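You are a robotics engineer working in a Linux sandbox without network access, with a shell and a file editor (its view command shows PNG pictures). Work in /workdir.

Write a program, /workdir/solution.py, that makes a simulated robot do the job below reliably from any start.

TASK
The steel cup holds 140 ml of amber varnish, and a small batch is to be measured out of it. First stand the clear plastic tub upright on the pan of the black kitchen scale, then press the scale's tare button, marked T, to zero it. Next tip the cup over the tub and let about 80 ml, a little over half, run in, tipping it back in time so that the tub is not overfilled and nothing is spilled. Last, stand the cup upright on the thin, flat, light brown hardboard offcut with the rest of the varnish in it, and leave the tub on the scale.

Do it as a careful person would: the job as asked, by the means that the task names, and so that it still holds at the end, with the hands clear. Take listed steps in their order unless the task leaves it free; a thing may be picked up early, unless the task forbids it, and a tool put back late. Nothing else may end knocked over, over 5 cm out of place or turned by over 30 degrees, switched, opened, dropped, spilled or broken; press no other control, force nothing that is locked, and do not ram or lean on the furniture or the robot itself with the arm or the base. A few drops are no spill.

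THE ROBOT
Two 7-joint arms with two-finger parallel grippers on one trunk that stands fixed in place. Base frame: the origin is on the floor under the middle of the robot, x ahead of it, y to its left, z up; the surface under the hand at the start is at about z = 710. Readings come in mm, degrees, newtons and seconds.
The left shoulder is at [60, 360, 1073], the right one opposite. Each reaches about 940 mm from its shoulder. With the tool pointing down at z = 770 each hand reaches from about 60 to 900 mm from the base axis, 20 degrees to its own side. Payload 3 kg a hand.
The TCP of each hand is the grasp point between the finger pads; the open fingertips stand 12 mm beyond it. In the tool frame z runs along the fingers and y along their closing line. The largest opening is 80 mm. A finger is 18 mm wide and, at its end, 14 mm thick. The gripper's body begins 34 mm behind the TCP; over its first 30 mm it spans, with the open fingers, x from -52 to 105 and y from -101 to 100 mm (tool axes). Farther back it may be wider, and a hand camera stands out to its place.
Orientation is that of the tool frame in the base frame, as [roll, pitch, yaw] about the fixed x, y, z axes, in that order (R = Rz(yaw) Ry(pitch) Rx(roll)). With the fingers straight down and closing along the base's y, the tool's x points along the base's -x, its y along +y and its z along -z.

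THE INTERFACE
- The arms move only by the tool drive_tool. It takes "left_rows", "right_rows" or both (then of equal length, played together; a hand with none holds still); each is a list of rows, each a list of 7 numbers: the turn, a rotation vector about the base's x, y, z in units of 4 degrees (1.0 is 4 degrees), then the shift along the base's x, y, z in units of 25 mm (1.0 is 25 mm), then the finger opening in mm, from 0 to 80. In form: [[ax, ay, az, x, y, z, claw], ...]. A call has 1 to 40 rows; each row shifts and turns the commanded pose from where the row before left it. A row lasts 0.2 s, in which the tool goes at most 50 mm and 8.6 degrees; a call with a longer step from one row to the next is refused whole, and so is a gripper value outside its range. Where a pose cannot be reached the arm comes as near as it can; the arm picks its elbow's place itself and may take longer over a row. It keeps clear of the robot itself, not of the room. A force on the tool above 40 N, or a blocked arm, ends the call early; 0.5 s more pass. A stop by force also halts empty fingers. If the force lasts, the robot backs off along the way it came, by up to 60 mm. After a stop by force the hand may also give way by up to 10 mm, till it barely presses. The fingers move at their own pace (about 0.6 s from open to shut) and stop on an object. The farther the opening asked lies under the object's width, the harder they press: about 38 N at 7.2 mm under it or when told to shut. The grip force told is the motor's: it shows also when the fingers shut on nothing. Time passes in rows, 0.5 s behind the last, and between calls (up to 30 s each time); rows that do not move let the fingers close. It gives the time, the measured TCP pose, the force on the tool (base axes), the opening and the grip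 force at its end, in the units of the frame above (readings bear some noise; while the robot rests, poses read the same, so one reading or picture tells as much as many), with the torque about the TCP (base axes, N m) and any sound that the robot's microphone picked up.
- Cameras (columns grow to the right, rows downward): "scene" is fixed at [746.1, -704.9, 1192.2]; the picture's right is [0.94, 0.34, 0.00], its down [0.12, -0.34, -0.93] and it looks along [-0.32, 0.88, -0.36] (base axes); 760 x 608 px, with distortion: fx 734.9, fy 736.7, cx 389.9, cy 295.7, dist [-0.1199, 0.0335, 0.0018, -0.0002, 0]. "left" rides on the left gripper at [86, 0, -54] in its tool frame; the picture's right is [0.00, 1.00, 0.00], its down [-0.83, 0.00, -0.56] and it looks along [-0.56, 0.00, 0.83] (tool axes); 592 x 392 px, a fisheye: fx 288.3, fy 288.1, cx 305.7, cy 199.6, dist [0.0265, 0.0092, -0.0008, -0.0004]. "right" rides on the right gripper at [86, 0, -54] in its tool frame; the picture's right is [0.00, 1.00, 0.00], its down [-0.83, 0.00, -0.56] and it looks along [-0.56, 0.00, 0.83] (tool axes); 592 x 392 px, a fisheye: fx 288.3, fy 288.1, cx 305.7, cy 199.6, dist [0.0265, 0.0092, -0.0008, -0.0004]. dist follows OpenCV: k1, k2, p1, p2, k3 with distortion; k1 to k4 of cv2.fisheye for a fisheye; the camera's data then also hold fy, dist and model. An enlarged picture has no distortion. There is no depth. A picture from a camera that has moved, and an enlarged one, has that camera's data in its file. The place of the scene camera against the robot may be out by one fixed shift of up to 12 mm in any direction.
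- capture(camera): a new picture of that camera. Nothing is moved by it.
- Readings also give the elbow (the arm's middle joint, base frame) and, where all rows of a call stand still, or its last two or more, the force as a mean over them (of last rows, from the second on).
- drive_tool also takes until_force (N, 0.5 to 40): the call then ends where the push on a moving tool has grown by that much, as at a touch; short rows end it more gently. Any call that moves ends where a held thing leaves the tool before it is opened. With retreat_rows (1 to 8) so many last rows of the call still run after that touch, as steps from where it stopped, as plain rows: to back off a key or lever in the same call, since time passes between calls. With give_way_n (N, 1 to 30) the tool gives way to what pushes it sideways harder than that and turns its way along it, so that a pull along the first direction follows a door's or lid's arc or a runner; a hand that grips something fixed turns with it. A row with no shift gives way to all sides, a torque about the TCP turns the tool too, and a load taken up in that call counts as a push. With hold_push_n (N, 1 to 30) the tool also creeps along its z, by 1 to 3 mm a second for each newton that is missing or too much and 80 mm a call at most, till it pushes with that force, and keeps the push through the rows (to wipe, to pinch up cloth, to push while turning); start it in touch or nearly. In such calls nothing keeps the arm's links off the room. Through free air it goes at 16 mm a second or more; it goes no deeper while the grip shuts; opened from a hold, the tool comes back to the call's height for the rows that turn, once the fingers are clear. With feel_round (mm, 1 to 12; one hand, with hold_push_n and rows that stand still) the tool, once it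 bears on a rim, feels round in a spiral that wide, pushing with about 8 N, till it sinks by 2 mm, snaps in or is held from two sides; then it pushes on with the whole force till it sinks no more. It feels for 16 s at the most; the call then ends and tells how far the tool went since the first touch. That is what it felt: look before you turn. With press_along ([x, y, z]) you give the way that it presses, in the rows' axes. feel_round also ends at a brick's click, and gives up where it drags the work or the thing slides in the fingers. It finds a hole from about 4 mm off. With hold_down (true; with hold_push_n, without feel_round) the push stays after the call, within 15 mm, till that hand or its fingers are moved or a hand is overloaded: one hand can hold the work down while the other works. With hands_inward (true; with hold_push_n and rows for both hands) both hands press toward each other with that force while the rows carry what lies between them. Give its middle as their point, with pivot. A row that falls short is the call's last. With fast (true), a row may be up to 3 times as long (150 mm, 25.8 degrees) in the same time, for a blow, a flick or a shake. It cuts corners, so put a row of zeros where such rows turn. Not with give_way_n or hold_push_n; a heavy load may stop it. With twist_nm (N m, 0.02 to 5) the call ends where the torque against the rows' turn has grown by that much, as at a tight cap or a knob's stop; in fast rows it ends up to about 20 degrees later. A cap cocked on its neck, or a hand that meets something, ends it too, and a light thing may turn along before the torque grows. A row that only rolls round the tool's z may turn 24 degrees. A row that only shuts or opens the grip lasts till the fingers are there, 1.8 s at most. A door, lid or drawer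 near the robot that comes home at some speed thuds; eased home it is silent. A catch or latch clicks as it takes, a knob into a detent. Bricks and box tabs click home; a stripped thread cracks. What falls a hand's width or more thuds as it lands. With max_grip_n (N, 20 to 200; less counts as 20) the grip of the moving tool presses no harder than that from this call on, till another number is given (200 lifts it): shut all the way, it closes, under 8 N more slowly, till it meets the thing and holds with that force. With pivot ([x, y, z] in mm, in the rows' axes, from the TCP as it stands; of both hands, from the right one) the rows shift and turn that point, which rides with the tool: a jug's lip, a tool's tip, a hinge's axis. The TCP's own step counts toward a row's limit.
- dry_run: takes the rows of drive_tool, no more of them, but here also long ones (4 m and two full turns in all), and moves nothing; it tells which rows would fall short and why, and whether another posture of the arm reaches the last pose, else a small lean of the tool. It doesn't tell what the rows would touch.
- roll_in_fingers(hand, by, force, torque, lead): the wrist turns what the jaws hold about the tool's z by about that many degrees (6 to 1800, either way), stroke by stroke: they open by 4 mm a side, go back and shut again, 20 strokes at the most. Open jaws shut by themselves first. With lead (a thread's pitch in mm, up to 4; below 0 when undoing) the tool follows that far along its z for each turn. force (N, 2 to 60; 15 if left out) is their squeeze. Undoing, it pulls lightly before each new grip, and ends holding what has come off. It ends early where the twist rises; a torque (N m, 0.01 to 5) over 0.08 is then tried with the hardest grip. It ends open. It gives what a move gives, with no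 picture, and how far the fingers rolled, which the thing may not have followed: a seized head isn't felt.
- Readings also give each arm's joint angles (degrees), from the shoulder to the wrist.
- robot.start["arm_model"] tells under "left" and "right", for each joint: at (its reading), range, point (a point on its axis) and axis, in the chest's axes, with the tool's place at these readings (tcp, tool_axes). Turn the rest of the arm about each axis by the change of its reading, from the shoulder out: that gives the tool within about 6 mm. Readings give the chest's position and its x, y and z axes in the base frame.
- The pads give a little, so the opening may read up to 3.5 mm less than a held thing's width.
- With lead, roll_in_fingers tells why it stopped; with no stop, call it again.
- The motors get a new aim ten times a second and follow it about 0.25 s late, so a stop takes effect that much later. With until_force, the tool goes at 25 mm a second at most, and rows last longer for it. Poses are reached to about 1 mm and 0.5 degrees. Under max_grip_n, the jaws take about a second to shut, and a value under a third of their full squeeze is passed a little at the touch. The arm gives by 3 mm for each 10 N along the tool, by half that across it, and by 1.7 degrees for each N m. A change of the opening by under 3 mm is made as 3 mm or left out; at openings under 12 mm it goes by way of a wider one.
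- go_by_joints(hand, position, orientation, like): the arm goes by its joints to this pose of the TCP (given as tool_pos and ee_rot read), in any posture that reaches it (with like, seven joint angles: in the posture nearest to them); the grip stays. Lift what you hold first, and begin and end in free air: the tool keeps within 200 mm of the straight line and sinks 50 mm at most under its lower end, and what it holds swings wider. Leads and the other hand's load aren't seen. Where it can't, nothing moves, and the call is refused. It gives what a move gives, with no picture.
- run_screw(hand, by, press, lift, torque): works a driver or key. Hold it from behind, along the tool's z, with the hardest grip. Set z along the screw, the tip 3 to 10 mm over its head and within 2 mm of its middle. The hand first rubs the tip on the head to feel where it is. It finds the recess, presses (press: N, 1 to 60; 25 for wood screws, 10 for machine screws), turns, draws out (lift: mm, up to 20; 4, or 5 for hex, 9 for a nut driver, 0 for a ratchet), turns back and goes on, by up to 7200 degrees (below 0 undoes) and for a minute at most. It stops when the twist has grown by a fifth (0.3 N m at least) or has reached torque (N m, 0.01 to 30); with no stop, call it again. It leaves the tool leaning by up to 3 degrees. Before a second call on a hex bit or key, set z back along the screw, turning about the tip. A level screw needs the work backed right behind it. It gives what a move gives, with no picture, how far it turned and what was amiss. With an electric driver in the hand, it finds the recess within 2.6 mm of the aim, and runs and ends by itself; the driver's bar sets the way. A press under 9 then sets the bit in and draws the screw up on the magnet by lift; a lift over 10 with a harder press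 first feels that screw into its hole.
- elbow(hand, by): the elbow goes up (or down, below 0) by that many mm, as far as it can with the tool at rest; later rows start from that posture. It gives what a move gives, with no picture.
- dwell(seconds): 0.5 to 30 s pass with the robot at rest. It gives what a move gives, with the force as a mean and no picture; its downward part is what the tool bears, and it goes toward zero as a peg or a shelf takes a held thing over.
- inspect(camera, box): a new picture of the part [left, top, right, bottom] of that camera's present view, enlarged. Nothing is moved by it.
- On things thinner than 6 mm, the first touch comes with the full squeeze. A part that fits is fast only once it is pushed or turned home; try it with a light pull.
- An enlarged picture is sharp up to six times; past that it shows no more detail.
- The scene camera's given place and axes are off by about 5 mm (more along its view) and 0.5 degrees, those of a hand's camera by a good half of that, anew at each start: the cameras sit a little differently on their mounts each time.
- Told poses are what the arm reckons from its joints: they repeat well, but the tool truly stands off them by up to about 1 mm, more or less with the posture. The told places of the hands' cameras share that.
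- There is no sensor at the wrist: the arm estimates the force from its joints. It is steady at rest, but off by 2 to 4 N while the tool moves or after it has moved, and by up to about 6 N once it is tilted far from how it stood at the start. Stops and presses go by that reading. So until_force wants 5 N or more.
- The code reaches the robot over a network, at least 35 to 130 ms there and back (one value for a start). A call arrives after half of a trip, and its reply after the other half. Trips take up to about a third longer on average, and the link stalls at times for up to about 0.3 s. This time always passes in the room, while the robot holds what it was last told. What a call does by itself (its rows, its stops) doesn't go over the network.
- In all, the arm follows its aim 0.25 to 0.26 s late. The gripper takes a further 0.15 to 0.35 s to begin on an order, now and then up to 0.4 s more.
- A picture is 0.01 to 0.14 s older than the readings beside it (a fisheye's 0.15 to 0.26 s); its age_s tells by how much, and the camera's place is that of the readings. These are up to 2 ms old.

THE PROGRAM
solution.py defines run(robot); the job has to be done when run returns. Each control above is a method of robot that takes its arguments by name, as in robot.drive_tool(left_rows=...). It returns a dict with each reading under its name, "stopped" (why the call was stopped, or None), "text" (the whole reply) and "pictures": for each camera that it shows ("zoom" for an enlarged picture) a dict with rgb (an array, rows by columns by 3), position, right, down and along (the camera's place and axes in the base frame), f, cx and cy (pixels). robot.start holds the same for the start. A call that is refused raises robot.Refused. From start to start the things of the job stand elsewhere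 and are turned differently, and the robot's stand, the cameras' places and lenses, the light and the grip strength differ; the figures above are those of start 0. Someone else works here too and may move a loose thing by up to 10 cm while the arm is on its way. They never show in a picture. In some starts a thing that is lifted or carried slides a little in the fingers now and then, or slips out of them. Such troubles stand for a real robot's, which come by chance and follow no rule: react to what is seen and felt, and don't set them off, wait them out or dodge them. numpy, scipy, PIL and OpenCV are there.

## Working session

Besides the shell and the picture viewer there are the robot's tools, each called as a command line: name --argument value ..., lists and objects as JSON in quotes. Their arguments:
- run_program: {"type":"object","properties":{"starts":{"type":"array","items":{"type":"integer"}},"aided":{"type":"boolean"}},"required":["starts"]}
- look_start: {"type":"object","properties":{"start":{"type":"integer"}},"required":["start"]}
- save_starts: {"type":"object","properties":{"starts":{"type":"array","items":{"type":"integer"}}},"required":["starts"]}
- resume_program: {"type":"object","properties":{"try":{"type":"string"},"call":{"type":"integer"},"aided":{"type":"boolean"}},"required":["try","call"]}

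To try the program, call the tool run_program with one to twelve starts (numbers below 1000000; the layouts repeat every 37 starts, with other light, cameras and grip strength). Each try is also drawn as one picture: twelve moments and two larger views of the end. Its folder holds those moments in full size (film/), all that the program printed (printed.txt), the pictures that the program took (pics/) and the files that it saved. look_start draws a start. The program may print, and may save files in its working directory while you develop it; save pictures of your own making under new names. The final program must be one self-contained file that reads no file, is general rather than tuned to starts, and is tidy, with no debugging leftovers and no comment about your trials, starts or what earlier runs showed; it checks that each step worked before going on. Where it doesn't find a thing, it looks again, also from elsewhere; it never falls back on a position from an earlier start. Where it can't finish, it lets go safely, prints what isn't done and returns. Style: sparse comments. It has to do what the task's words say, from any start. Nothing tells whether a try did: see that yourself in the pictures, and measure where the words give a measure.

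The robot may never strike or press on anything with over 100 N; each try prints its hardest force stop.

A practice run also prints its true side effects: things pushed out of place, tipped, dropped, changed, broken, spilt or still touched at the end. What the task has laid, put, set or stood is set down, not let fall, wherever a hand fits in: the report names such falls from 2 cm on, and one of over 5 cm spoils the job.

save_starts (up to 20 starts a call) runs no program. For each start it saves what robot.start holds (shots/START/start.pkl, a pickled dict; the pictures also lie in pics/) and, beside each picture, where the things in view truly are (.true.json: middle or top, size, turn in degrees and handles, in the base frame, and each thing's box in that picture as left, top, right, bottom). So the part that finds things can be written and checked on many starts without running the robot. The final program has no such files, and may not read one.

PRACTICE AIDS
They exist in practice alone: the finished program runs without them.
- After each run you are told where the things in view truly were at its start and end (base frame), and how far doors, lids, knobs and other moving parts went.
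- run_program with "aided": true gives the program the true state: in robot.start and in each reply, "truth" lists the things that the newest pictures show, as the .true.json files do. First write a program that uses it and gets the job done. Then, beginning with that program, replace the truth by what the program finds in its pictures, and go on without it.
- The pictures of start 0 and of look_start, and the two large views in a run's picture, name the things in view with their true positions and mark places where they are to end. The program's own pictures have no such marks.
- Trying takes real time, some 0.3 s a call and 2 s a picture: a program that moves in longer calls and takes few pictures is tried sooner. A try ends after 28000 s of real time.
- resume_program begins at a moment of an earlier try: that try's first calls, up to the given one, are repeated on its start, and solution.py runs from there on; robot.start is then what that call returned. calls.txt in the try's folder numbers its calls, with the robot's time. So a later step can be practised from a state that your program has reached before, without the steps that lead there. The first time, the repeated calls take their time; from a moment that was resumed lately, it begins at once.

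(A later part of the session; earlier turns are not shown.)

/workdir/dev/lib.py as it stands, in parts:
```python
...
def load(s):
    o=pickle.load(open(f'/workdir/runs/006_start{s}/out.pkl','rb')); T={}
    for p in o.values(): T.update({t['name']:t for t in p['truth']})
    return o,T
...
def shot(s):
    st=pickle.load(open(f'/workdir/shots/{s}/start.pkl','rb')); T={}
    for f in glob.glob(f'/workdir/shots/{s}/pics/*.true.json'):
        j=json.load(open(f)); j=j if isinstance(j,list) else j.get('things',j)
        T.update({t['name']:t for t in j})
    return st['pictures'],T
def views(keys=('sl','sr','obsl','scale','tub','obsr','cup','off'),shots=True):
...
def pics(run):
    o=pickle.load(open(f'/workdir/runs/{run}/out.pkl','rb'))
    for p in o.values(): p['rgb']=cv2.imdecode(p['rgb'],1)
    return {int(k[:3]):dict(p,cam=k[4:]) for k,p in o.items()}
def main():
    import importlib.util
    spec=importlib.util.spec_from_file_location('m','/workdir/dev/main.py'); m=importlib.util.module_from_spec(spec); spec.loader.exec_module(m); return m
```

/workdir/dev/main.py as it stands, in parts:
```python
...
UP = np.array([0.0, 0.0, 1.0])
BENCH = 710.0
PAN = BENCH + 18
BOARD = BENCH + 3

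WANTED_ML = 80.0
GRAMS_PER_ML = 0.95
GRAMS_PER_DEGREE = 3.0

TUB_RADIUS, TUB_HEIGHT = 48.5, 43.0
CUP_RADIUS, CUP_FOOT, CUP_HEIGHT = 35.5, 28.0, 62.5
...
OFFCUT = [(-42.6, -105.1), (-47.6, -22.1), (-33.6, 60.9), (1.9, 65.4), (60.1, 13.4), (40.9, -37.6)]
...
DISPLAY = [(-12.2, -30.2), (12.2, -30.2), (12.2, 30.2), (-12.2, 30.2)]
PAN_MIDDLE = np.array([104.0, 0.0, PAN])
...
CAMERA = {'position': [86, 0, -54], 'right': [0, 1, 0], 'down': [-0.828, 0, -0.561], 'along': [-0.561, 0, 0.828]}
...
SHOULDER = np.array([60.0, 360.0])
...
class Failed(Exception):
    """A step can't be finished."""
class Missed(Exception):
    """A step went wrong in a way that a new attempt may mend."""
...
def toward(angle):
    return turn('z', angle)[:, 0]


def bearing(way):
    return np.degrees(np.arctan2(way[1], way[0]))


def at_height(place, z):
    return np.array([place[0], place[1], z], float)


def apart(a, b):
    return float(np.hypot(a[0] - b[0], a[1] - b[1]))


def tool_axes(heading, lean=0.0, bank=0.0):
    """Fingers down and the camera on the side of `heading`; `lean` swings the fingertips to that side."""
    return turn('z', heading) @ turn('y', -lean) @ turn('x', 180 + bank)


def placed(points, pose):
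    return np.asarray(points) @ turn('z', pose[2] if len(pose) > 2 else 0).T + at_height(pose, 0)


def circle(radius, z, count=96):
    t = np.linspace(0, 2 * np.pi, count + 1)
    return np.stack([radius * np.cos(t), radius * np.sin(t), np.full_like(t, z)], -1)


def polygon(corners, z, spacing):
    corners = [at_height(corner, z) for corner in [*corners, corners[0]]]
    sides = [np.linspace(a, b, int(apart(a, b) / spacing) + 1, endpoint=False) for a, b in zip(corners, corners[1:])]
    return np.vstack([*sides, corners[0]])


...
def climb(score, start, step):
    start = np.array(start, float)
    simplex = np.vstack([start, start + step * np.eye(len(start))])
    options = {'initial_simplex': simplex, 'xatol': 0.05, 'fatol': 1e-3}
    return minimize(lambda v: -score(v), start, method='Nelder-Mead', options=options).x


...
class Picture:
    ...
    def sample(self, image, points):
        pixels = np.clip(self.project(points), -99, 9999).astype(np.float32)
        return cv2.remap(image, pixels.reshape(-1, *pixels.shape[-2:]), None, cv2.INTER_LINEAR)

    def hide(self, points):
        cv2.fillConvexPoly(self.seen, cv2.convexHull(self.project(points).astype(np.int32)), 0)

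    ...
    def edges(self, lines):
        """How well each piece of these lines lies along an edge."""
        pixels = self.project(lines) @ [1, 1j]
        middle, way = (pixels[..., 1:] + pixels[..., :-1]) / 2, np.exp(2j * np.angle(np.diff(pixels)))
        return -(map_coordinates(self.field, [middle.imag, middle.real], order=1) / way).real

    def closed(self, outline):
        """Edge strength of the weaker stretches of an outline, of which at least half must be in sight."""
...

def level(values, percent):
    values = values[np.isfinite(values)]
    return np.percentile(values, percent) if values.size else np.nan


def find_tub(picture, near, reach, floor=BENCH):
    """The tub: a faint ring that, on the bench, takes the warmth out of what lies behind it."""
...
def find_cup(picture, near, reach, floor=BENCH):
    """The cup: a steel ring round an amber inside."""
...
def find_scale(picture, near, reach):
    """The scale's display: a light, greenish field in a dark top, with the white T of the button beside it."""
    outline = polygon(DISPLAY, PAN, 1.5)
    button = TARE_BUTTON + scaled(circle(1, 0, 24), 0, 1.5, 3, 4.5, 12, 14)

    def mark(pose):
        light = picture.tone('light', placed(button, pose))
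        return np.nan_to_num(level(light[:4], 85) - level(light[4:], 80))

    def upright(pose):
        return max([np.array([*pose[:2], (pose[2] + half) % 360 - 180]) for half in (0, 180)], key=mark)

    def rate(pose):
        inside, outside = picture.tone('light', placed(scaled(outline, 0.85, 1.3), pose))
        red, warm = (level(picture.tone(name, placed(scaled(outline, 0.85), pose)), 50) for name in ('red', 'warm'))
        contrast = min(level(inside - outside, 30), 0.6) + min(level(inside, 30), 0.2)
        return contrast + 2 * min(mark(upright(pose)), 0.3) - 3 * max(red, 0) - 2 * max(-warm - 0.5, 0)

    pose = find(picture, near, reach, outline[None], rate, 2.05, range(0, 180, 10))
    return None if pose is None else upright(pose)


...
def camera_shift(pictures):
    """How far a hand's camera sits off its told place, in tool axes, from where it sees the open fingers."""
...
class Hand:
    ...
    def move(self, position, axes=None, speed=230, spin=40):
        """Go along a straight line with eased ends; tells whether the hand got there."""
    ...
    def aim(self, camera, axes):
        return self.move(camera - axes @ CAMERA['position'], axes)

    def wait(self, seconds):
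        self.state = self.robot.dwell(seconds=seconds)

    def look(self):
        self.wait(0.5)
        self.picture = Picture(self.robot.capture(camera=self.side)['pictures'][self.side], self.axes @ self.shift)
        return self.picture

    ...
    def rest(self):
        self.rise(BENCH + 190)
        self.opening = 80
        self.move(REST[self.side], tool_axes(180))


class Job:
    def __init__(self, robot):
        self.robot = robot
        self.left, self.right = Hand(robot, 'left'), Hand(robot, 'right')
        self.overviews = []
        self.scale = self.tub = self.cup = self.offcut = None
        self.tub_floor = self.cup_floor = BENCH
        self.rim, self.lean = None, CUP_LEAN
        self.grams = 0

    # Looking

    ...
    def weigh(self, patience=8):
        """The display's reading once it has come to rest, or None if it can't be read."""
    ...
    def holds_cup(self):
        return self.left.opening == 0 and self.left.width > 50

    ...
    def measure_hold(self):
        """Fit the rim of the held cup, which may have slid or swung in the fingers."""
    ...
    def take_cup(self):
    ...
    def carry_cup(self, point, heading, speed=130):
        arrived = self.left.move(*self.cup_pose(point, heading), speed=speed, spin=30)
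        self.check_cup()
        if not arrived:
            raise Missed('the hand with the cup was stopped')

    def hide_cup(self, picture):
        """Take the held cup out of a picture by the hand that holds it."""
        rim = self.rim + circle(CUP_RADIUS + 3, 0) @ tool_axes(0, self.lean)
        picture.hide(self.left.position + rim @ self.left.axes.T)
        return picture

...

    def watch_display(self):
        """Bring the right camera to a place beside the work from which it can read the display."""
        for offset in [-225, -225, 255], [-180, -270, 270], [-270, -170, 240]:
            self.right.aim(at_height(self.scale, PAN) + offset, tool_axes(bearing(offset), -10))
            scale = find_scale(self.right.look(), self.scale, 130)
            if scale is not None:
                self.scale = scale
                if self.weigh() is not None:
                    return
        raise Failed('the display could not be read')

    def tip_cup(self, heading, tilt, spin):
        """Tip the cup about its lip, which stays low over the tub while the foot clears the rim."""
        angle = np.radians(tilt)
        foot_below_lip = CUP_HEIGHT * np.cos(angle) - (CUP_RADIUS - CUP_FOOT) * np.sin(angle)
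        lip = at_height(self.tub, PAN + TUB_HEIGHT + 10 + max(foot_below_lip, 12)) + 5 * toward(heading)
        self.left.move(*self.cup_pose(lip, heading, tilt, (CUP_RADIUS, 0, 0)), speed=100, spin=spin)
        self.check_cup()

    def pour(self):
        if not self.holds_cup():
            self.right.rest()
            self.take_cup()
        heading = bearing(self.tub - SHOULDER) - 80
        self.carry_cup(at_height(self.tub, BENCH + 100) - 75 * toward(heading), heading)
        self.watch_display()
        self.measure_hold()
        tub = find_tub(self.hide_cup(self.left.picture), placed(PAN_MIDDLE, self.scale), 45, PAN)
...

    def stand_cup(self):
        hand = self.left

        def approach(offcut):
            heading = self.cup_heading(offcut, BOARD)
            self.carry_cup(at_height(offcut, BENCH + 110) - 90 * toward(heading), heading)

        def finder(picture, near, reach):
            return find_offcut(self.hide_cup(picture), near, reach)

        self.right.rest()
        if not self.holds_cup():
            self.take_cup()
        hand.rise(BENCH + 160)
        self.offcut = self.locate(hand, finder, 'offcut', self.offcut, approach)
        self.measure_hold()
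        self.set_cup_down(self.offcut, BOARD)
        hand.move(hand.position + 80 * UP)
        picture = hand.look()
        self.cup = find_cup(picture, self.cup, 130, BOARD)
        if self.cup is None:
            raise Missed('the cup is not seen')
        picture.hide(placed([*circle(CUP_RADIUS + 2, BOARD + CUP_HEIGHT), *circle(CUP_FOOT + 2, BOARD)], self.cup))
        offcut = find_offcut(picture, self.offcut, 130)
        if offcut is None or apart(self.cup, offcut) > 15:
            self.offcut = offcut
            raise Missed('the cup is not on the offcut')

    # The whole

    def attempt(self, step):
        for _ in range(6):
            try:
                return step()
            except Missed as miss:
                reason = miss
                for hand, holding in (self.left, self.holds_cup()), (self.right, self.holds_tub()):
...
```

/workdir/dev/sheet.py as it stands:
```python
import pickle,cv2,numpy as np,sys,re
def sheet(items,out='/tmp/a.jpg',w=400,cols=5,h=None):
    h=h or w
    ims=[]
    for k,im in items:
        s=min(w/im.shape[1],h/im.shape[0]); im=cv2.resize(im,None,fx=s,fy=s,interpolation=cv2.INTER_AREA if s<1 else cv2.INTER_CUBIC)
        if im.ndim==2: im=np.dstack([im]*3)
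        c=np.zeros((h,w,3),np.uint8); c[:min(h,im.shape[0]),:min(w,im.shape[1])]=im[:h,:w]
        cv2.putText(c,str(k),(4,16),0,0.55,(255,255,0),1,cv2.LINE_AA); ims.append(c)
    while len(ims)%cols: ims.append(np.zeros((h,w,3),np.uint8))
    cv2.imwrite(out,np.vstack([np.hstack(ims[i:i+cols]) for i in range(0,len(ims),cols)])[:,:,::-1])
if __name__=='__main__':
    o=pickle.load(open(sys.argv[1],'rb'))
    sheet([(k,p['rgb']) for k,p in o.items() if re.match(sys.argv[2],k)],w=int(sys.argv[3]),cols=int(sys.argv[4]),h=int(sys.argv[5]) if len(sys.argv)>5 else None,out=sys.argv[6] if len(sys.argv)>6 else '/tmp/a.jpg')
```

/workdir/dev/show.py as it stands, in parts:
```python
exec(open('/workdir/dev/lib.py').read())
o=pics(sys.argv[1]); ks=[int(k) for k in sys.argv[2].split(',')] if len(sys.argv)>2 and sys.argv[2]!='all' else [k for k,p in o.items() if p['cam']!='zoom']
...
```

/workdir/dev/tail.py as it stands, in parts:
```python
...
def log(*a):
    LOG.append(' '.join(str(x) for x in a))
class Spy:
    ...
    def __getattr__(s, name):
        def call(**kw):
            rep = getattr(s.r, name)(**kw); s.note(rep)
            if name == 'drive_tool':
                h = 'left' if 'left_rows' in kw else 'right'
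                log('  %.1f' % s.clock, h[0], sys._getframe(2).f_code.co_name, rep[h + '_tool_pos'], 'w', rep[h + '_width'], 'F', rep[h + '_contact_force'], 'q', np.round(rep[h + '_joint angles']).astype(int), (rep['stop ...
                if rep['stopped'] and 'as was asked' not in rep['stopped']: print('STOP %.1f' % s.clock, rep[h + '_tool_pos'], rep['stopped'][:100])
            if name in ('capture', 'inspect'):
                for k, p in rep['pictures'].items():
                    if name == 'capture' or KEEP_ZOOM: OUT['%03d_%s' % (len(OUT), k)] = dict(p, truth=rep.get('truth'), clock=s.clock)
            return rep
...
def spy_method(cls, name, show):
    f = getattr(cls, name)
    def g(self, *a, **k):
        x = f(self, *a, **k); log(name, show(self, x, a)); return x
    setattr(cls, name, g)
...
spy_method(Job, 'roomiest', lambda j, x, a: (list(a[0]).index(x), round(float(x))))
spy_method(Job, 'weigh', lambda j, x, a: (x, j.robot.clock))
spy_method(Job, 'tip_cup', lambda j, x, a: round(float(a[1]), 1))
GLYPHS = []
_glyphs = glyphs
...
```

View /tmp/a.jpg

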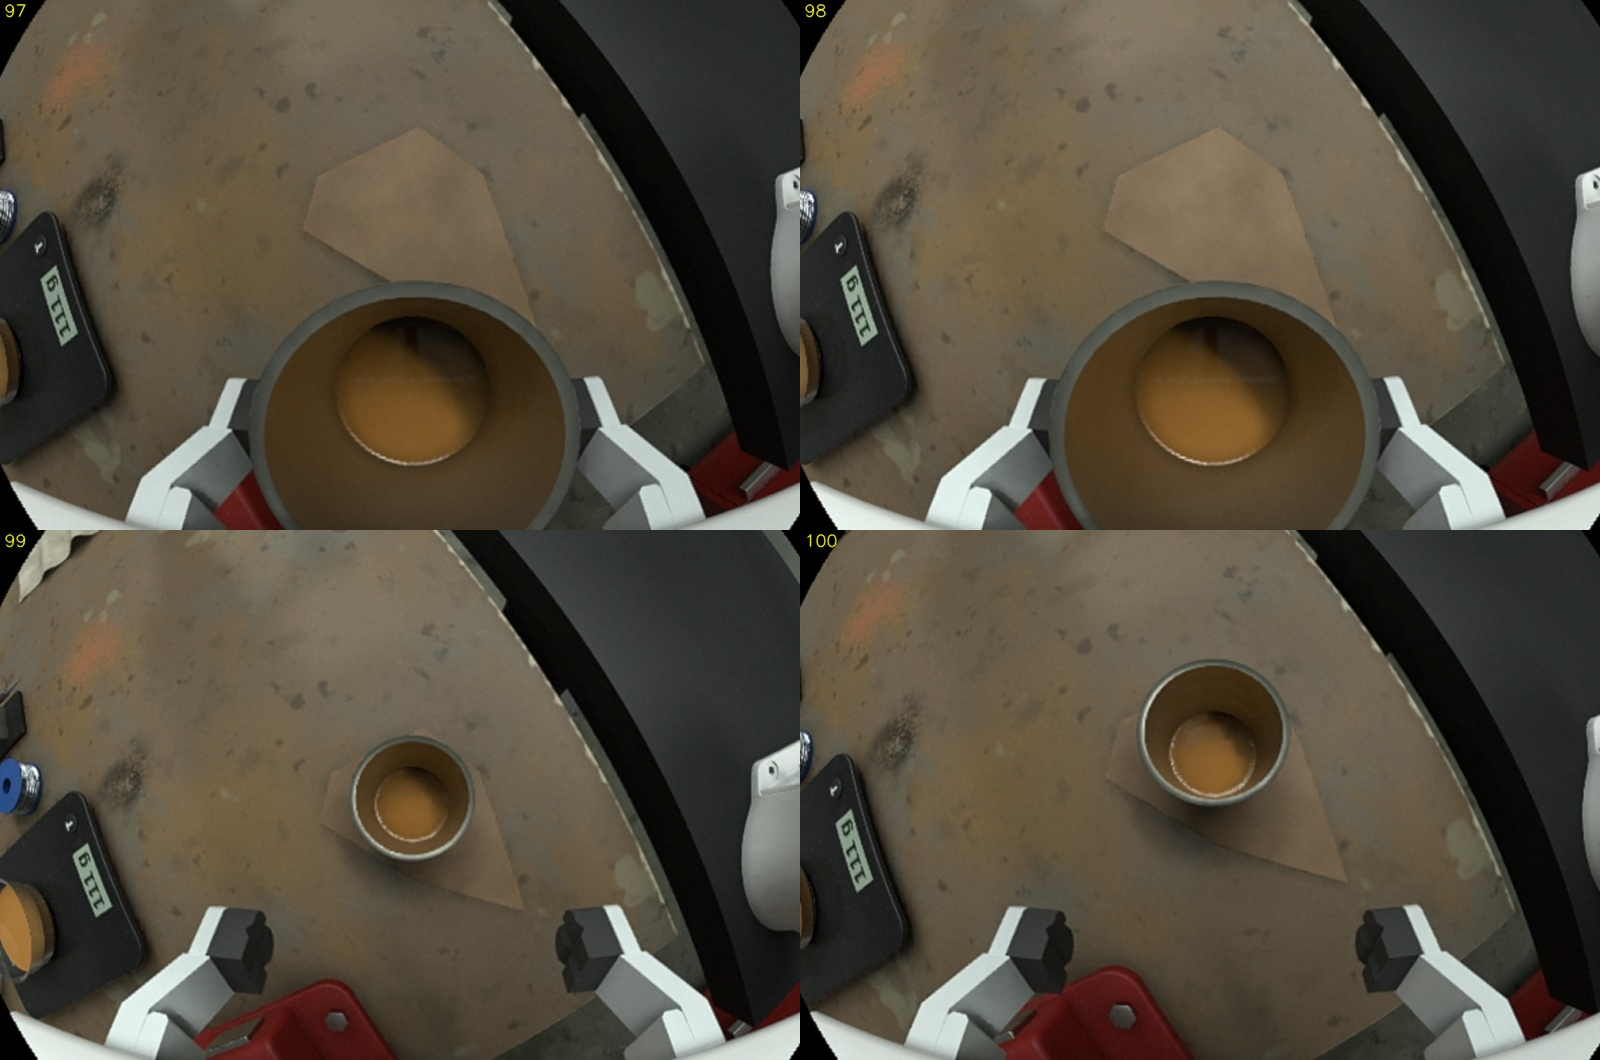

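```bash
cd /workdir && python3 - <<'EOF'
exec(open('dev/lib.py').read())
m=main(); o=pics('007_start0')
sh=m.camera_shift([pickle.load(open('shots/0/start.pkl','rb'))['pictures']['left'],o[0]]); print(sh)
def tool_R(p):
    A=np.array([p['right'],p['down'],p['along']]).T; C=np.array([m.CAMERA[k] for k in('right','down','along')]).T
    return A@C.T
outline=m.polygon(m.OFFCUT,m.BOARD,3.0); known=np.array([339.1,147.7,221.3])
rng=np.random.default_rng(0)
for k in (99,100,101,106,97):
    P=m.Picture(o[k],tool_R(o[k])@sh); cup=[338.3,147]
    if k!=97: P.hide(m.placed([*m.circle(m.CUP_RADIUS+2,m.BOARD+m.CUP_HEIGHT),*m.circle(m.CUP_FOOT+2,m.BOARD)],cup))
    def ev(pose):
        pose=m.climb(lambda v:P.edges(m.placed(outline,v)).mean(),pose,1.0); L=m.placed(outline,pose)
        seen=P.sample(P.seen,L)[0,1:]>0.9
        return np.array([seen.mean(),P.edges(L)[seen].mean(),P.closed(L)]),pose
    e,p=ev(known)
    neg=np.array([ev(known+[*(rng.uniform(15,100)*m.toward(rng.uniform(0,360))[:2]),rng.uniform(-20,20)])[0] for _ in range(40)])
    print(k,P.position,e,p,'neg max',neg.max(0),np.percentile(neg,90,axis=0))
EOF
```

```text
[-2.5  -0.31  2.86]
99 [348.73 166.45 996.91] [0.67 0.5  0.36] [339.33 149.52 220.53] neg max [0.91 0.65 0.02] [0.84 0.18 0.01]
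100 [363.61 192.31 952.11] [0.71 0.62 0.52] [338.78 150.86 220.35] neg max [0.86 0.7  0.02] [0.84 0.21 0.  ]
101 [341.81 154.01 898.81] [0.25 0.6  0.  ] [338.98 147.87 222.24] neg max [0.89  nan 0.01] [0.83  nan 0.  ]
106 [349.82 167.83 996.81] [0.67 0.5  0.35] [339.03 149.29 220.56] neg max [0.86 0.16 0.01] [0.8  0.14 0.  ]
97 [364.05 200.19 960.61] [1.   0.75 0.53] [339.22 148.07 220.99] neg max [1.   0.75 0.54] [1.   0.25 0.  ]<stdin>:15: RuntimeWarning: Mean of empty slice.
numpy/_core/_methods.py:144: RuntimeWarning: invalid value encountered in scalar divide
  ret = ret.dtype.type(ret / rcount)
```

```bash
cd /workdir && cp dev/main.py dev/main_v1.py && python3 - <<'EOF'
s=open('dev/main.py').read()
def rep(a,b):
    global s
    assert s.count(a)==1,(s.count(a),a)
    s=s.replace(a,b)
rep('''WANTED_ML = 80.0
GRAMS_PER_ML = 0.95
GRAMS_PER_DEGREE = 3.0
''','''# The batch is a little over half of what the cup holds, but never far from 80 ml.
BATCH_SHARE, BATCH_ML = 0.6, (71, 80)
GRAMS_PER_ML = 1.3
# A tipped cup keeps this much for each degree short of the tilt that empties it.
GRAMS_PER_DEGREE, EMPTY_TILT = 2.9, 78
''')
rep('''def level(values, percent):''','''def trace(picture, outline, pose, least):
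    """A known pose refined on its outline, or None if the outline isn't there."""
    pose = climb(lambda v: picture.edges(placed(outline, v)).mean(), pose, 1.0)
    return pose if picture.closed(placed(outline, pose)) > least else None


def level(values, percent):''')
rep('''    outline = polygon(DISPLAY, PAN, 1.5)
    pose = climb(lambda v: picture.edges(placed(outline, v)).mean(), scale, 1.0)
    if picture.closed(placed(outline, pose)) < 0.6:
        return []
''','''    pose = trace(picture, polygon(DISPLAY, PAN, 1.5), scale, 0.6)
    if pose is None:
        return []
''')
rep('''        self.grams = 0

''','''        self.grams = self.tilt = 0

''')
a=s.index('    def watch_display(self):'); b=s.index('    def tip_cup(')
s=s[:a]+'''    def watch_display(self):
        """Bring the right camera to a place beside the work from which it can read the display."""
        for offset in [-225, -225, 255], [-180, -270, 270], [-270, -170, 240]:
            self.right.aim(at_height(self.scale, PAN) + offset, tool_axes(bearing(offset), -10))
            scale = find_scale(self.right.look(), self.scale, 130)
            self.scale = self.scale if scale is None else scale
            grams = self.weigh(4)
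            if grams is not None:
                self.grams = grams
                return
        raise Missed('the display could not be read')

'''+s[b:]
a=s.index('    def pour(self):'); b=s.index('    def stand_cup(')
s=s[:a]+'''    def content(self):
        """Grams that the cup held at first, from what has run out at its present tilt."""
        return self.grams + GRAMS_PER_DEGREE * (EMPTY_TILT - self.tilt)

    def lacking(self):
        return round(np.clip(BATCH_SHARE * self.content(), *np.multiply(BATCH_ML, GRAMS_PER_ML))) - self.grams

    def update_grams(self):
        """Read the display while varnish runs; tells by how much it has risen."""
        for _ in range(3):
            grams = self.weigh(1)
            if grams is not None and -3 <= grams - self.grams <= 35:
                gain, self.grams = grams - self.grams, grams
                return gain
        raise Missed('the display gives no sound reading')

    def trickle(self, heading):
        """Tip on whenever the flow slackens, ever more gently, and tip back just before the batch is complete."""
        self.tip_cup(heading, self.tilt, 15)
        gain = self.update_grams()
        while self.lacking() > 1.5 * gain:
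            if gain < max(self.lacking() / 6, 1):
                if self.tilt > EMPTY_TILT or self.content() < 0.8 * BATCH_ML[0] * GRAMS_PER_ML:
                    raise Failed('no more varnish reaches the tub')
                self.tilt += np.clip(self.lacking() / 12, 0.5, 4)
                self.tip_cup(heading, self.tilt, 15)
            gain = self.update_grams()
        self.tip_cup(heading, self.tilt - 18, 40)
        self.left.wait(3)
        self.update_grams()

    def pour(self):
        if not self.holds_cup():
            self.right.rest()
            self.take_cup()
        heading = bearing(self.tub - SHOULDER) - 80
        self.carry_cup(at_height(self.tub, BENCH + 100) - 75 * toward(heading), heading)
        self.watch_display()
        self.measure_hold()
        tub = find_tub(self.hide_cup(self.left.picture), placed(PAN_MIDDLE, self.scale), 45, PAN)
        if tub is None:
            raise Missed('the tub is not seen on the pan')
        self.tub = tub
        self.tilt = max(self.tilt - 5, 20)
        self.tip_cup(heading, 0, 20)
        try:
            while self.lacking() > 0:
                self.trickle(heading)
        finally:
            for back in np.linspace(self.tilt - 18, 0, 3):
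                self.tip_cup(heading, back, 35)
        self.left.wait(4)
        self.grams = self.weigh() or self.grams

'''+s[b:]
a=s.index('''        hand.move(hand.position + 80 * UP)
        picture = hand.look()'''); b=s.index('    # The whole')
s=s[:a]+'''        for height in 90, 70:
            hand.move(hand.position + height * UP)
            if self.sees_cup_on_offcut(hand.look()):
                return
        raise Missed('the cup is not seen on the offcut')

    def sees_cup_on_offcut(self, picture):
        cup = find_cup(picture, self.cup, 130, BOARD)
        if cup is None:
            return False
        picture.hide(placed([*circle(CUP_RADIUS + 2, BOARD + CUP_HEIGHT), *circle(CUP_FOOT + 2, BOARD)], cup))
        offcut = trace(picture, polygon(OFFCUT, BOARD, 3.0), self.offcut, 0.1)
        return offcut is not None and apart(cup, offcut) < 15

'''+s[b:]
open('dev/main.py','w').write(s)
EOF
python3 - <<'EOF'
s=open('/workdir/dev/tail.py').read()
s=s.replace("GLYPHS = []","""spy_method(Job, 'update_grams', lambda j, x, a: (round(float(j.tilt), 1), j.grams, x, j.lacking(), round(float(j.content())), j.robot.clock))
spy_method(Job, 'sees_cup_on_offcut', lambda j, x, a: x)
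_trace = trace
def trace(picture, outline, pose, least):
    p = _trace(picture, outline, pose, -9); c = picture.closed(placed(outline, p))
    if least < 0.5 or c < 0.9: log('trace', round(float(c), 2), least)
    return p if c > least else None
GLYPHS = []""")
s=s.replace("spy_method(Job, 'weigh', lambda j, x, a: (x, j.robot.clock))","spy_method(Job, 'weigh', lambda j, x, a: (x, j.robot.clock))")
s=s.replace("log('  %.1f' % s.clock, h[0], sys._getframe(2).f_code.co_name,","log('  %.1f' % s.clock, h[0], next(f for f in (sys._getframe(i).f_code.co_name for i in range(2, 8)) if f not in ('<genexpr>', 'move', 'hover', 'aim', 'g')),")
open('/workdir/dev/tail.py','w').write(s)
EOF
cat dev/main.py dev/tail.py > solution.py; python3 -c "import ast;ast.parse(open('solution.py').read())"
```

```text
(no output)
```

run_program --starts '[7,9,15,5]' --aided true

```text
start 7: the program ran to its end; ended at 201 s after 166 calls; force stops 0; side effects: none; picture: runs/014_start7/film.png
truly, at the start (base frame, mm): clear plastic tub middle [552.0, -186.0, 732.0], turned -77.0 degrees; kitchen scale pan top [718.0, 70.0, 728.0], turned -90.0 degrees; kitchen scale tare button middle [614.0, 15.0, 729.0], slid to -0.0 (shut 0.0, open 2.0); steel varnish cup middle [464.0, -36.0, 742.0], turned -46.0 degrees; hardboard offcut middle [324.0, 274.0, 712.0], turned -157.0 degrees; vice jaw middle [532.0, 350.0, 780.0], slid to 0.0 (shut 0.0, open 80.0); kitchen scale middle [700.0, 70.0, 719.0], turned -90.0 degrees; lid middle [900.0, 60.0, 829.0], turned -90.0 degrees; paint brush middle [780.0, 310.0, 718.0], turned -177.0 degrees; vice screw bar middle [532.0, 425.0, 756.0], turned to 0.0 degrees (shut 0.0, open 200.0); cotton rag middle [573.0, -433.0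, 715.0], its own corners [[658.0, -333.0, 711.0], [481.0, -339.0, 714.0], [482.0, -531.0, 713.0], [664.0, -529.0, 712.0]], 87% lying open; soldering iron middle [727.0, -155.0, 752.0], turned 180.0 degrees; reel of solder middle [685.0, -65.0, 725.0], turned 180.0 degrees; soldering station switch middle [743.0, -312.0, 744.0], turned to -22.0 degrees (shut -22.0, open 22.0); soldering iron rest middle [740.0, -155.0, 737.0], turned 180.0 degrees; tin of insulating varnish middle [900.0, 60.0, 768.0], turned -90.0 degrees
truly, at the end (base frame, mm): clear plastic tub middle [717.0, 69.0, 750.0], turned -92.0 degrees; kitchen scale pan top [718.0, 70.0, 728.0], turned -90.0 degrees; kitchen scale tare button middle [614.0, 15.0, 729.0], slid to -0.0 (shut 0.0, open 2.0); steel varnish cup middle [338.0, 257.0, 745.0], turned -51.0 degrees; hardboard offcut middle [324.0, 274.0, 712.0], turned -157.0 degrees; vice jaw middle [532.0, 350.0, 780.0], slid to 0.0 (shut 0.0, open 80.0); vice screw bar middle [532.0, 425.0, 756.0], turned to 0.0 degrees (shut 0.0, open 200.0); cotton rag middle [573.0, -433.0, 715.0], its own corners [[658.0, -333.0, 711.0], [481.0, -339.0, 714.0], [482.0, -531.0, 713.0], [664.0, -529.0, 712.0]], 87% lying open; lab oven heat dial middle [572.0, 740.0, 972.0], turned to -0.0 degrees (shut 0.0, open 270.0); red test prod middle [655.0, -510.0, 718.0], turned 180.0 degrees; wire brush middle [548.0, -739.0, 724.0], turned -94.0 degrees
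truly, parts that move: kitchen scale tare button slides from 0 (shut) to 2 (open) mm: -0 at the start, -0 to 1.4 on the way, -0 at the end; vice jaw slides from 0 (shut) to 80 (open) mm: 0 at the start, 0 to 0 on the way, 0 at the end; vice screw bar turns from 0 (shut) to 200 (open) degrees: 0 at the start, 0 to 0 on the way, 0 at the end; soldering station switch turns from -22 (shut) to 22 (open) degrees: -22 at the start, -22 to -22 on the way, -22 at the end; lab oven heat dial turns from 0 (shut) to 270 (open) degrees: -0 at the start, -0 to -0 on the way, -0 at the end
Done: the tub holds 92 g, about 71 ml.

start 9: the program ran to its end; ended at 231 s after 194 calls; force stops 0; side effects: none; picture: runs/014_start9/film.png
truly, at the start (base frame, mm): clear plastic tub middle [500.0, -200.0, 732.0], turned -18.0 degrees; kitchen scale pan top [768.0, 70.0, 728.0], turned -90.0 degrees; kitchen scale tare button middle [664.0, 15.0, 729.0], slid to -0.0 (shut 0.0, open 2.0); steel varnish cup middle [583.0, -11.0, 742.0], turned 0.0 degrees; hardboard offcut middle [379.0, 293.0, 712.0], turned 171.0 degrees; vice jaw middle [582.0, 350.0, 780.0], slid to 0.0 (shut 0.0, open 80.0); soldering station switch middle [793.0, -312.0, 744.0], turned to -22.0 degrees (shut -22.0, open 22.0); soldering iron middle [777.0, -155.0, 752.0], turned 180.0 degrees; vice screw bar middle [582.0, 425.0, 756.0], turned to 0.0 degrees (shut 0.0, open 200.0); soldering iron rest middle [790.0, -155.0, 737.0], turned 180.0 degrees; reel of solder middle [735.0, -65.0, 725.0], turned 180.0 degrees; soldering station middle [870.0, -280.0, 752.0], turned 180.0 degrees; cotton rag middle [623.0, -433.0, 715.0], its own corners [[708.0, -333.0, 711.0], [531.0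, -339.0, 714.0], [532.0, -531.0, 713.0], [714.0, -530.0, 712.0]], 87% lying open; kitchen scale middle [750.0, 70.0, 719.0], turned -90.0 degrees; red test prod middle [705.0, -510.0, 718.0], turned 180.0 degrees; paint brush middle [830.0, 310.0, 718.0], turned -177.0 degrees
truly, at the end (base frame, mm): clear plastic tub middle [765.0, 67.0, 750.0], turned -33.0 degrees; kitchen scale pan top [768.0, 70.0, 728.0], turned -90.0 degrees; kitchen scale tare button middle [664.0, 15.0, 729.0], slid to -0.0 (shut 0.0, open 2.0); steel varnish cup middle [383.0, 270.0, 745.0], turned 20.0 degrees; hardboard offcut middle [379.0, 293.0, 712.0], turned 171.0 degrees; vice jaw middle [582.0, 350.0, 780.0], slid to 0.0 (shut 0.0, open 80.0); vice screw bar middle [582.0, 425.0, 756.0], turned to 0.0 degrees (shut 0.0, open 200.0); cotton rag middle [623.0, -433.0, 715.0], its own corners [[708.0, -333.0, 711.0], [531.0, -339.0, 714.0], [532.0, -531.0, 713.0], [714.0, -530.0, 712.0]], 87% lying open; lab oven heat dial middle [622.0, 740.0, 972.0], turned to -0.0 degrees (shut 0.0, open 270.0); red test prod middle [705.0, -510.0, 718.0], turned 180.0 degrees
truly, parts that move: kitchen scale tare button slides from 0 (shut) to 2 (open) mm: -0 at the start, -0 to 1.6 on the way, -0 at the end; vice jaw slides from 0 (shut) to 80 (open) mm: 0 at the start, 0 to 0 on the way, 0 at the end; soldering station switch turns from -22 (shut) to 22 (open) degrees: -22 at the start, -22 to -22 on the way, -22 at the end; vice screw bar turns from 0 (shut) to 200 (open) degrees: 0 at the start, 0 to 0 on the way, 0 at the end; lab oven heat dial turns from 0 (shut) to 270 (open) degrees: -0 at the start, -0 to -0 on the way, -0 at the end
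MISSED: the tub has moved
Done: the tub holds 92 g, about 71 ml.

start 15: the program ran to its end; ended at 231 s after 203 calls; force stops 0; side effects: none; picture: runs/014_start15/film.png
truly, at the start (base frame, mm): clear plastic tub middle [449.0, -217.0, 732.0], turned 8.0 degrees; kitchen scale pan top [718.0, 70.0, 728.0], turned -90.0 degrees; kitchen scale tare button middle [614.0, 15.0, 729.0], slid to -0.0 (shut 0.0, open 2.0); steel varnish cup middle [459.0, -53.0, 742.0], turned -150.0 degrees; hardboard offcut middle [261.0, 41.0, 712.0], turned 29.0 degrees; vice jaw middle [532.0, 350.0, 780.0], slid to 0.0 (shut 0.0, open 80.0); cotton rag middle [573.0, -433.0, 715.0], its own corners [[658.0, -333.0, 711.0], [481.0, -339.0, 714.0], [482.0, -531.0, 713.0], [664.0, -529.0, 712.0]], 87% lying open; vice screw bar middle [532.0, 425.0, 756.0], turned to 0.0 degrees (shut 0.0, open 200.0); soldering station switch middle [743.0, -312.0, 744.0], turned to -22.0 degrees (shut -22.0, open 22.0); kitchen scale middle [700.0, 70.0, 719.0], turned -90.0 degrees; paint brush middle [780.0, 310.0, 718.0], turned -177.0 degrees; red test prod middle [655.0, -510.0, 718.0], turned 180.0 degrees; soldering iron middle [727.0, -155.0, 752.0], turned 180.0 degrees; lid middle [900.0, 60.0, 829.0], turned -90.0 degrees; soldering station middle [820.0, -280.0, 752.0], turned 180.0 degrees; soldering iron rest middle [740.0, -155.0, 737.0], turned 180.0 degrees
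truly, at the end (base frame, mm): clear plastic tub middle [713.0, 66.0, 750.0], turned -8.0 degrees; kitchen scale pan top [718.0, 70.0, 728.0], turned -90.0 degrees; kitchen scale tare button middle [614.0, 15.0, 729.0], slid to -0.0 (shut 0.0, open 2.0); steel varnish cup middle [246.0, 52.0, 745.0], turned 167.0 degrees; hardboard offcut middle [261.0, 41.0, 712.0], turned 29.0 degrees; vice jaw middle [532.0, 350.0, 780.0], slid to 0.0 (shut 0.0, open 80.0); vice screw bar middle [532.0, 425.0, 756.0], turned to 0.0 degrees (shut 0.0, open 200.0); cotton rag middle [573.0, -433.0, 715.0], its own corners [[658.0, -333.0, 711.0], [481.0, -339.0, 714.0], [482.0, -531.0, 713.0], [664.0, -529.0, 712.0]], 87% lying open; red test prod middle [655.0, -510.0, 718.0], turned 180.0 degrees; wire brush middle [548.0, -739.0, 724.0], turned -94.0 degrees
truly, parts that move: kitchen scale tare button slides from 0 (shut) to 2 (open) mm: -0 at the start, -0 to 1.4 on the way, -0 at the end; vice jaw slides from 0 (shut) to 80 (open) mm: 0 at the start, 0 to 0 on the way, 0 at the end; vice screw bar turns from 0 (shut) to 200 (open) degrees: 0 at the start, 0 to 0 on the way, 0 at the end; soldering station switch turns from -22 (shut) to 22 (open) degrees: -22 at the start, -22 to -22 on the way, -22 at the end
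MISSED: the tub is not seen on the pan
MISSED: the tub is not seen on the pan
MISSED: the tub is not seen on the pan
Done: the tub holds 92 g, about 71 ml.

start 5: the program ran to its end; ended at 224 s after 175 calls; force stops 0; side effects: none; picture: runs/014_start5/film.png
truly, at the start (base frame, mm): clear plastic tub middle [575.0, -144.0, 732.0], turned -113.0 degrees; kitchen scale pan top [768.0, 70.0, 728.0], turned -90.0 degrees; kitchen scale tare button middle [664.0, 15.0, 729.0], slid to -0.0 (shut 0.0, open 2.0); steel varnish cup middle [574.0, -12.0, 742.0], turned 138.0 degrees; hardboard offcut middle [364.0, 287.0, 712.0], turned -18.0 degrees; vice jaw middle [582.0, 350.0, 780.0], slid to 0.0 (shut 0.0, open 80.0); vice screw bar middle [582.0, 425.0, 756.0], turned to 0.0 degrees (shut 0.0, open 200.0); cotton rag middle [623.0, -433.0, 715.0], its own corners [[708.0, -333.0, 711.0], [531.0, -339.0, 714.0], [532.0, -531.0, 713.0], [714.0, -530.0, 712.0]], 87% lying open; kitchen scale middle [750.0, 70.0, 719.0], turned -90.0 degrees; soldering station switch middle [793.0, -312.0, 744.0], turned to -22.0 degrees (shut -22.0, open 22.0); paint brush middle [830.0, 310.0, 718.0], turned -177.0 degrees; soldering iron middle [777.0, -155.0, 752.0], turned 180.0 degrees; reel of solder middle [735.0, -65.0, 725.0], turned 180.0 degrees; soldering iron rest middle [790.0, -155.0, 737.0], turned 180.0 degrees
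truly, at the end (base frame, mm): clear plastic tub middle [764.0, 67.0, 750.0], turned -130.0 degrees; kitchen scale pan top [768.0, 70.0, 728.0], turned -90.0 degrees; kitchen scale tare button middle [664.0, 15.0, 729.0], slid to -0.0 (shut 0.0, open 2.0); steel varnish cup middle [364.0, 307.0, 745.0], turned 165.0 degrees; hardboard offcut middle [364.0, 287.0, 712.0], turned -18.0 degrees; vice jaw middle [582.0, 350.0, 780.0], slid to 0.0 (shut 0.0, open 80.0); vice screw bar middle [582.0, 425.0, 756.0], turned to 0.0 degrees (shut 0.0, open 200.0); cotton rag middle [623.0, -433.0, 715.0], its own corners [[708.0, -333.0, 711.0], [531.0, -339.0, 714.0], [532.0, -531.0, 713.0], [714.0, -530.0, 712.0]], 87% lying open; lab oven heat dial middle [622.0, 740.0, 972.0], turned to -0.0 degrees (shut 0.0, open 270.0); red test prod middle [705.0, -510.0, 718.0], turned 180.0 degrees
truly, parts that move: kitchen scale tare button slides from 0 (shut) to 2 (open) mm: -0 at the start, -0 to 1.5 on the way, -0 at the end; vice jaw slides from 0 (shut) to 80 (open) mm: 0 at the start, 0 to 0 on the way, 0 at the end; vice screw bar turns from 0 (shut) to 200 (open) degrees: 0 at the start, 0 to 0 on the way, 0 at the end; soldering station switch turns from -22 (shut) to 22 (open) degrees: -22 at the start, -22 to -22 on the way, -22 at the end; lab oven heat dial turns from 0 (shut) to 270 (open) degrees: -0 at the start, -0 to -0 on the way, -0 at the end
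Done: the tub holds 92 g, about 71 ml.
```

```bash
cd /workdir && for s in 7 9 15 5; do echo == $s; grep -v "^  \|^tip_cup\|^weigh\|^update" runs/014_start$s/log.txt | cut -c1-150 | tail -n +9; done; echo; grep "^update" runs/014_start7/log.txt | sed 's/update_grams//' | tr '\n' ' '; echo; grep "^update" runs/014_start9/log.txt | sed 's/update_grams//' | tail -14| tr '\n' ' '
```

```text
== 7
find_tub pic 4 near [ 552.2 -185.7] 20 -> [ 552.1 -186.2] err [ 0.1 -0.2]
find_scale pic 5 near [614.5  69.2] 130 -> [615.1  69.6  -0. ] err [ 1.1 -0.4]
find_scale pic 6 near [615.1  69.6] 130 -> [614.7  69.4  -0. ] err [ 0.7 -0.6]
find_tub pic 6 near [718.7  69.4] 45 -> [716.3  68.2] err [-0.7 -0.8]
roomiest (0, 180)
find_scale pic 7 near [614.7  69.4] 130 -> [614.5  69.3  -0.2] err [ 0.5 -0.7]
roomiest (0, -126)
find_cup pic 8 near [467.8 -37. ] 130 -> [466.5 -35.6] err [2.5 0.4]
roomiest (0, -126)
find_cup pic 9 near [466.5 -35.6] 20 -> [465.9 -35.8] err [1.9 0.2]
measure_hold (array([11.3, -0.3, -8.7]), np.float64(40.1), [[465.0, -36.0, 841.0], 1])
find_scale pic 11 near [614.5  69.3] 130 -> [614.3  67.4  -0.9] err [ 0.3 -2.6]
measure_hold (array([11.3, -0.3, -9. ]), np.float64(39.0), [[734.0, 141.0, 840.0], 1])
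find_tub pic 12 near [718.3  65.8] 45 -> [719.   68.7] err [ 2.  -0.3]
roomiest (1, -130)
find_offcut pic 13 near [337.6 256.5] 130 -> [339.1 256.9 204.6] err [2.8 1.6]
measure_hold (array([11.5, -0.3, -9.1]), np.float64(39.8), [[395.0, 325.0, 851.0], 1])
roomiest (1, -130)
find_cup pic 15 near [339.1 256.9] 130 -> [340.3 257.6] err [2.3 0.6]
trace 0.31 0.1
sees_cup_on_offcut True
== 9
roomiest (0, 230)
find_tub pic 4 near [ 498.4 -201.6] 20 -> None err None
MISSED the tub has moved
roomiest (0, 230)
find_tub pic 5 near [ 498.4 -201.6] 130 -> [ 549.1 -237.1] err [-1.9 -1.1]
roomiest (0, 230)
find_tub pic 6 near [ 549.1 -237.1] 130 -> [ 549.4 -237.1] err [-1.6 -1.1]
roomiest (0, 230)
find_tub pic 7 near [ 549.4 -237.1] 20 -> [ 548.6 -236.8] err [-2.4 -0.8]
find_scale pic 8 near [663.   68.4] 130 -> [662.9  68.5  -0.2] err [-1.1 -1.5]
find_scale pic 9 near [662.9  68.5] 130 -> [662.7  68.1  -0.2] err [-1.3 -1.9]
find_tub pic 9 near [766.7  67.7] 45 -> [762.6  64.9] err [-2.4 -2.1]
roomiest (2, 200)
find_scale pic 10 near [662.7  68.1] 130 -> [662.7  68.3  -0.3] err [-1.3 -1.7]
roomiest (0, -118)
find_cup pic 11 near [582.5 -13.9] 130 -> [583.4 -11.6] err [ 0.4 -0.6]
roomiest (0, -117)
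find_cup pic 12 near [583.4 -11.6] 20 -> [583.  -11.7] err [-0.  -0.7]
measure_hold (array([11. ,  0.1, -9.7]), np.float64(40.9), [[583.0, -11.0, 842.0], 0])
find_scale pic 14 near [662.7  68.3] 130 -> [663.7  66.7  -0.9] err [-0.3 -3.3]
measure_hold (array([11. ,  0.2, -9.5]), np.float64(41.3), [[779.0, 137.0, 840.0], 1])
find_tub pic 15 near [767.7  65.1] 45 -> [765.8  65.9] err [ 0.8 -1.1]
roomiest (0, -98)
find_offcut pic 16 near [381.7 270.1] 130 -> [382.8 269.9 171.2] err [ 3.3 -0.7]
measure_hold (array([ 11. ,   0.1, -10.1]), np.float64(38.2), [[394.0, 359.0, 850.0], 2])
roomiest (0, -98)
find_cup pic 18 near [382.8 269.9] 130 -> [383.8 269.9] err [ 0.8 -0.1]
trace 0.37 0.1
sees_cup_on_offcut True
== 15
find_tub pic 4 near [ 447.5 -218.3] 20 -> [ 449.5 -219. ] err [ 0.5 -2. ]
find_scale pic 5 near [612.5  68.4] 130 -> [612.1  68.6  -0.3] err [-1.9 -1.4]
find_scale pic 6 near [612.1  68.6] 130 -> [612.8  68.6  -0.5] err [-1.2 -1.4]
find_tub pic 6 near [716.8  67.8] 45 -> [711.  65.] err [-2. -1.]
roomiest (0, 180)
find_scale pic 7 near [612.8  68.6] 130 -> [612.4  68.7  -0.5] err [-1.6 -1.3]
roomiest (0, -128)
find_cup pic 8 near [457.  -56.5] 130 -> [458.2 -55.2] err [-0.8 -2.2]
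roomiest (0, -128)
find_cup pic 9 near [458.2 -55.2] 20 -> [458.3 -54.7] err [-0.7 -1.7]
measure_hold (array([ 10. ,   0.4, -10.1]), np.float64(40.1), [[459.0, -53.0, 842.0], 0])
find_scale pic 11 near [612.4  68.7] 130 -> [614.9  66.9  -1.3] err [ 0.9 -3.1]
measure_hold (array([ 10.1,   0.4, -10.1]), np.float64(40.7), [[730.0, 138.0, 840.0], 0])
find_tub pic 12 near [718.9  64.5] 45 -> None err None
MISSED the tub is not seen on the pan
find_scale pic 13 near [614.9  66.9] 130 -> [615.1  67.5  -1. ] err [ 1.1 -2.5]
measure_hold (array([ 10.1,   0.4, -10.3]), np.float64(40.0), [[730.0, 138.0, 840.0], 0])
find_tub pic 14 near [719.1  65.6] 45 -> None err None
MISSED the tub is not seen on the pan
find_scale pic 15 near [615.1  67.5] 130 -> [614.7  67.   -1.2] err [ 0.7 -3. ]
measure_hold (array([ 10.1,   0.4, -10.3]), np.float64(40.0), [[729.0, 138.0, 840.0], 0])
find_tub pic 16 near [718.7  64.8] 45 -> None err None
MISSED the tub is not seen on the pan
find_scale pic 17 near [614.7  67. ] 130 -> [614.8  66.9  -1.3] err [ 0.8 -3.1]
measure_hold (array([ 10.1,   0.4, -10.3]), np.float64(39.5), [[730.0, 138.0, 840.0], 0])
find_tub pic 18 near [718.8  64.4] 45 -> [713.8  63.4] err [ 0.8 -2.6]
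roomiest (0, -141)
find_offcut pic 19 near [242.3  53.1] 130 -> [245.5  52.9  29. ] err [-1.3 -5.4]
measure_hold (array([ 11.9,  -0.1, -11.2]), np.float64(39.2), [[314.0, 108.0, 852.0], 3])
roomiest (1, -169)
find_cup pic 21 near [245.5  52.9] 130 -> [245.2  49.8] err [-0.8 -2.2]
trace 0.18 0.1
sees_cup_on_offcut True
== 5
roomiest (0, 230)
find_tub pic 4 near [ 574.3 -143.5] 20 -> [ 575.5 -143.7] err [0.5 0.3]
find_scale pic 5 near [663.3  70.7] 130 -> [662.7  69.4  -0.1] err [-1.3 -0.6]
find_scale pic 6 near [662.7  69.4] 130 -> [663.4  70.6   0.2] err [-0.6  0.6]
find_tub pic 6 near [767.4  70.9] 45 -> [762.3  67.6] err [-1.7  0.6]
roomiest (4, 220)
find_scale pic 7 near [663.4  70.6] 130 -> [663.4  70.7   0.2] err [-0.6  0.7]
roomiest (0, -118)
find_cup pic 8 near [572.7 -11.2] 130 -> [572.9 -13.1] err [-1.1 -1.1]
roomiest (0, -118)
find_cup pic 9 near [572.9 -13.1] 20 -> [572.9 -12.9] err [-1.1 -0.9]
measure_hold (array([10. , -0.1, -9.8]), np.float64(38.6), [[573.0, -12.0, 842.0], 0])
find_scale pic 11 near [663.4  70.7] 130 -> [664.7  72.7  -1. ] err [0.7 2.7]
measure_hold (array([10. , -0.1, -9.6]), np.float64(39.1), [[779.0, 141.0, 840.0], 1])
find_tub pic 12 near [768.7  70.8] 45 -> [763.6  65.8] err [-0.4 -1.2]
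roomiest (0, -92)
find_offcut pic 13 near [362.1 308.2] 130 -> [363.9 306.  342.3] err [-3.1 -3.2]
measure_hold (array([ 10.2,  -0.1, -10.2]), np.float64(35.8), [[366.0, 398.0, 850.0], 2])
roomiest (0, -92)
find_cup pic 15 near [363.9 306. ] 130 -> [362.6 305.9] err [-1.4 -1.1]
trace 0.19 0.1
sees_cup_on_offcut True

 (20.0, 0, 0, 101, 168, 101.5)  (24.0, 0, 0, 94, 157, 104.2)  (28.0, 0, 0, 92, 145, 106.8)  (32.0, 0, 0, 92, 133, 109.5)  (36.0, 0, 0, 92, 122, 112.1)  (40.0, 7, 7, 85, 117, 114.7)  (44.0, 17, 10, 75, 116, 117.4)  (48.0, 30, 13, 62, 117, 120.2)  (48.0, 35, 5, 57, 122, 121.7)  (52.0, 43, 8, 49, 118, 124.3)  (56.0, 56, 13, 36, 120, 127.0)  (56.0, 60, 4, 32, 124, 128.6)  (58.7, 68, 8, 24, 124, 131.2)  (58.7, 71, 3, 21, 127, 132.8)  (60.4, 75, 4, 17, 126, 135.0)  (60.4, 77, 2, 15, 128, 136.6)  (61.7, 81, 4, 11, 128, 139.0)  (61.7, 83, 2, 9, 130, 140.5)  (61.7, 84, 1, 8, 131, 142.1)  (62.3, 85, 1, 7, 130, 144.4)  (62.9, 87, 2, 5, 131, 146.8)  (62.9, 88, 1, 4, 132, 148.4)  (62.9, 89, 1, 3, 133, 149.9)  (62.9, 89, 0, 3, 133, 151.5)  (63.4, 90, 1, 2, 132, 153.8)  (63.4, 91, 1, 1, 133, 155.4)  (63.4, 92, 1, 0, 134, 161.9) 
 (64.2, 82, 4, 10, 122, 154.8)  (64.2, 83, 1, 9, 123, 156.3)  (65.0, 85, 2, 7, 123, 158.6)  (65.0, 86, 1, 6, 124, 160.1)  (65.0, 87, 1, 5, 125, 161.6)  (65.0, 88, 1, 4, 126, 163.1)  (65.0, 88, 0, 4, 126, 164.6)  (65.5, 89, 1, 3, 125, 166.9)  (65.5, 90, 1, 2, 126, 168.4)  (65.5, 91, 1, 1, 127, 169.9)  (65.5, 91, 0, 1, 127, 176.4)  (65.5, 91, 0, 1, 127, 180.3)  (66.0, 92, 1, 0, 127, 182.6)  (66.0, 92, 0, 0, 127, 189.2) 
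```

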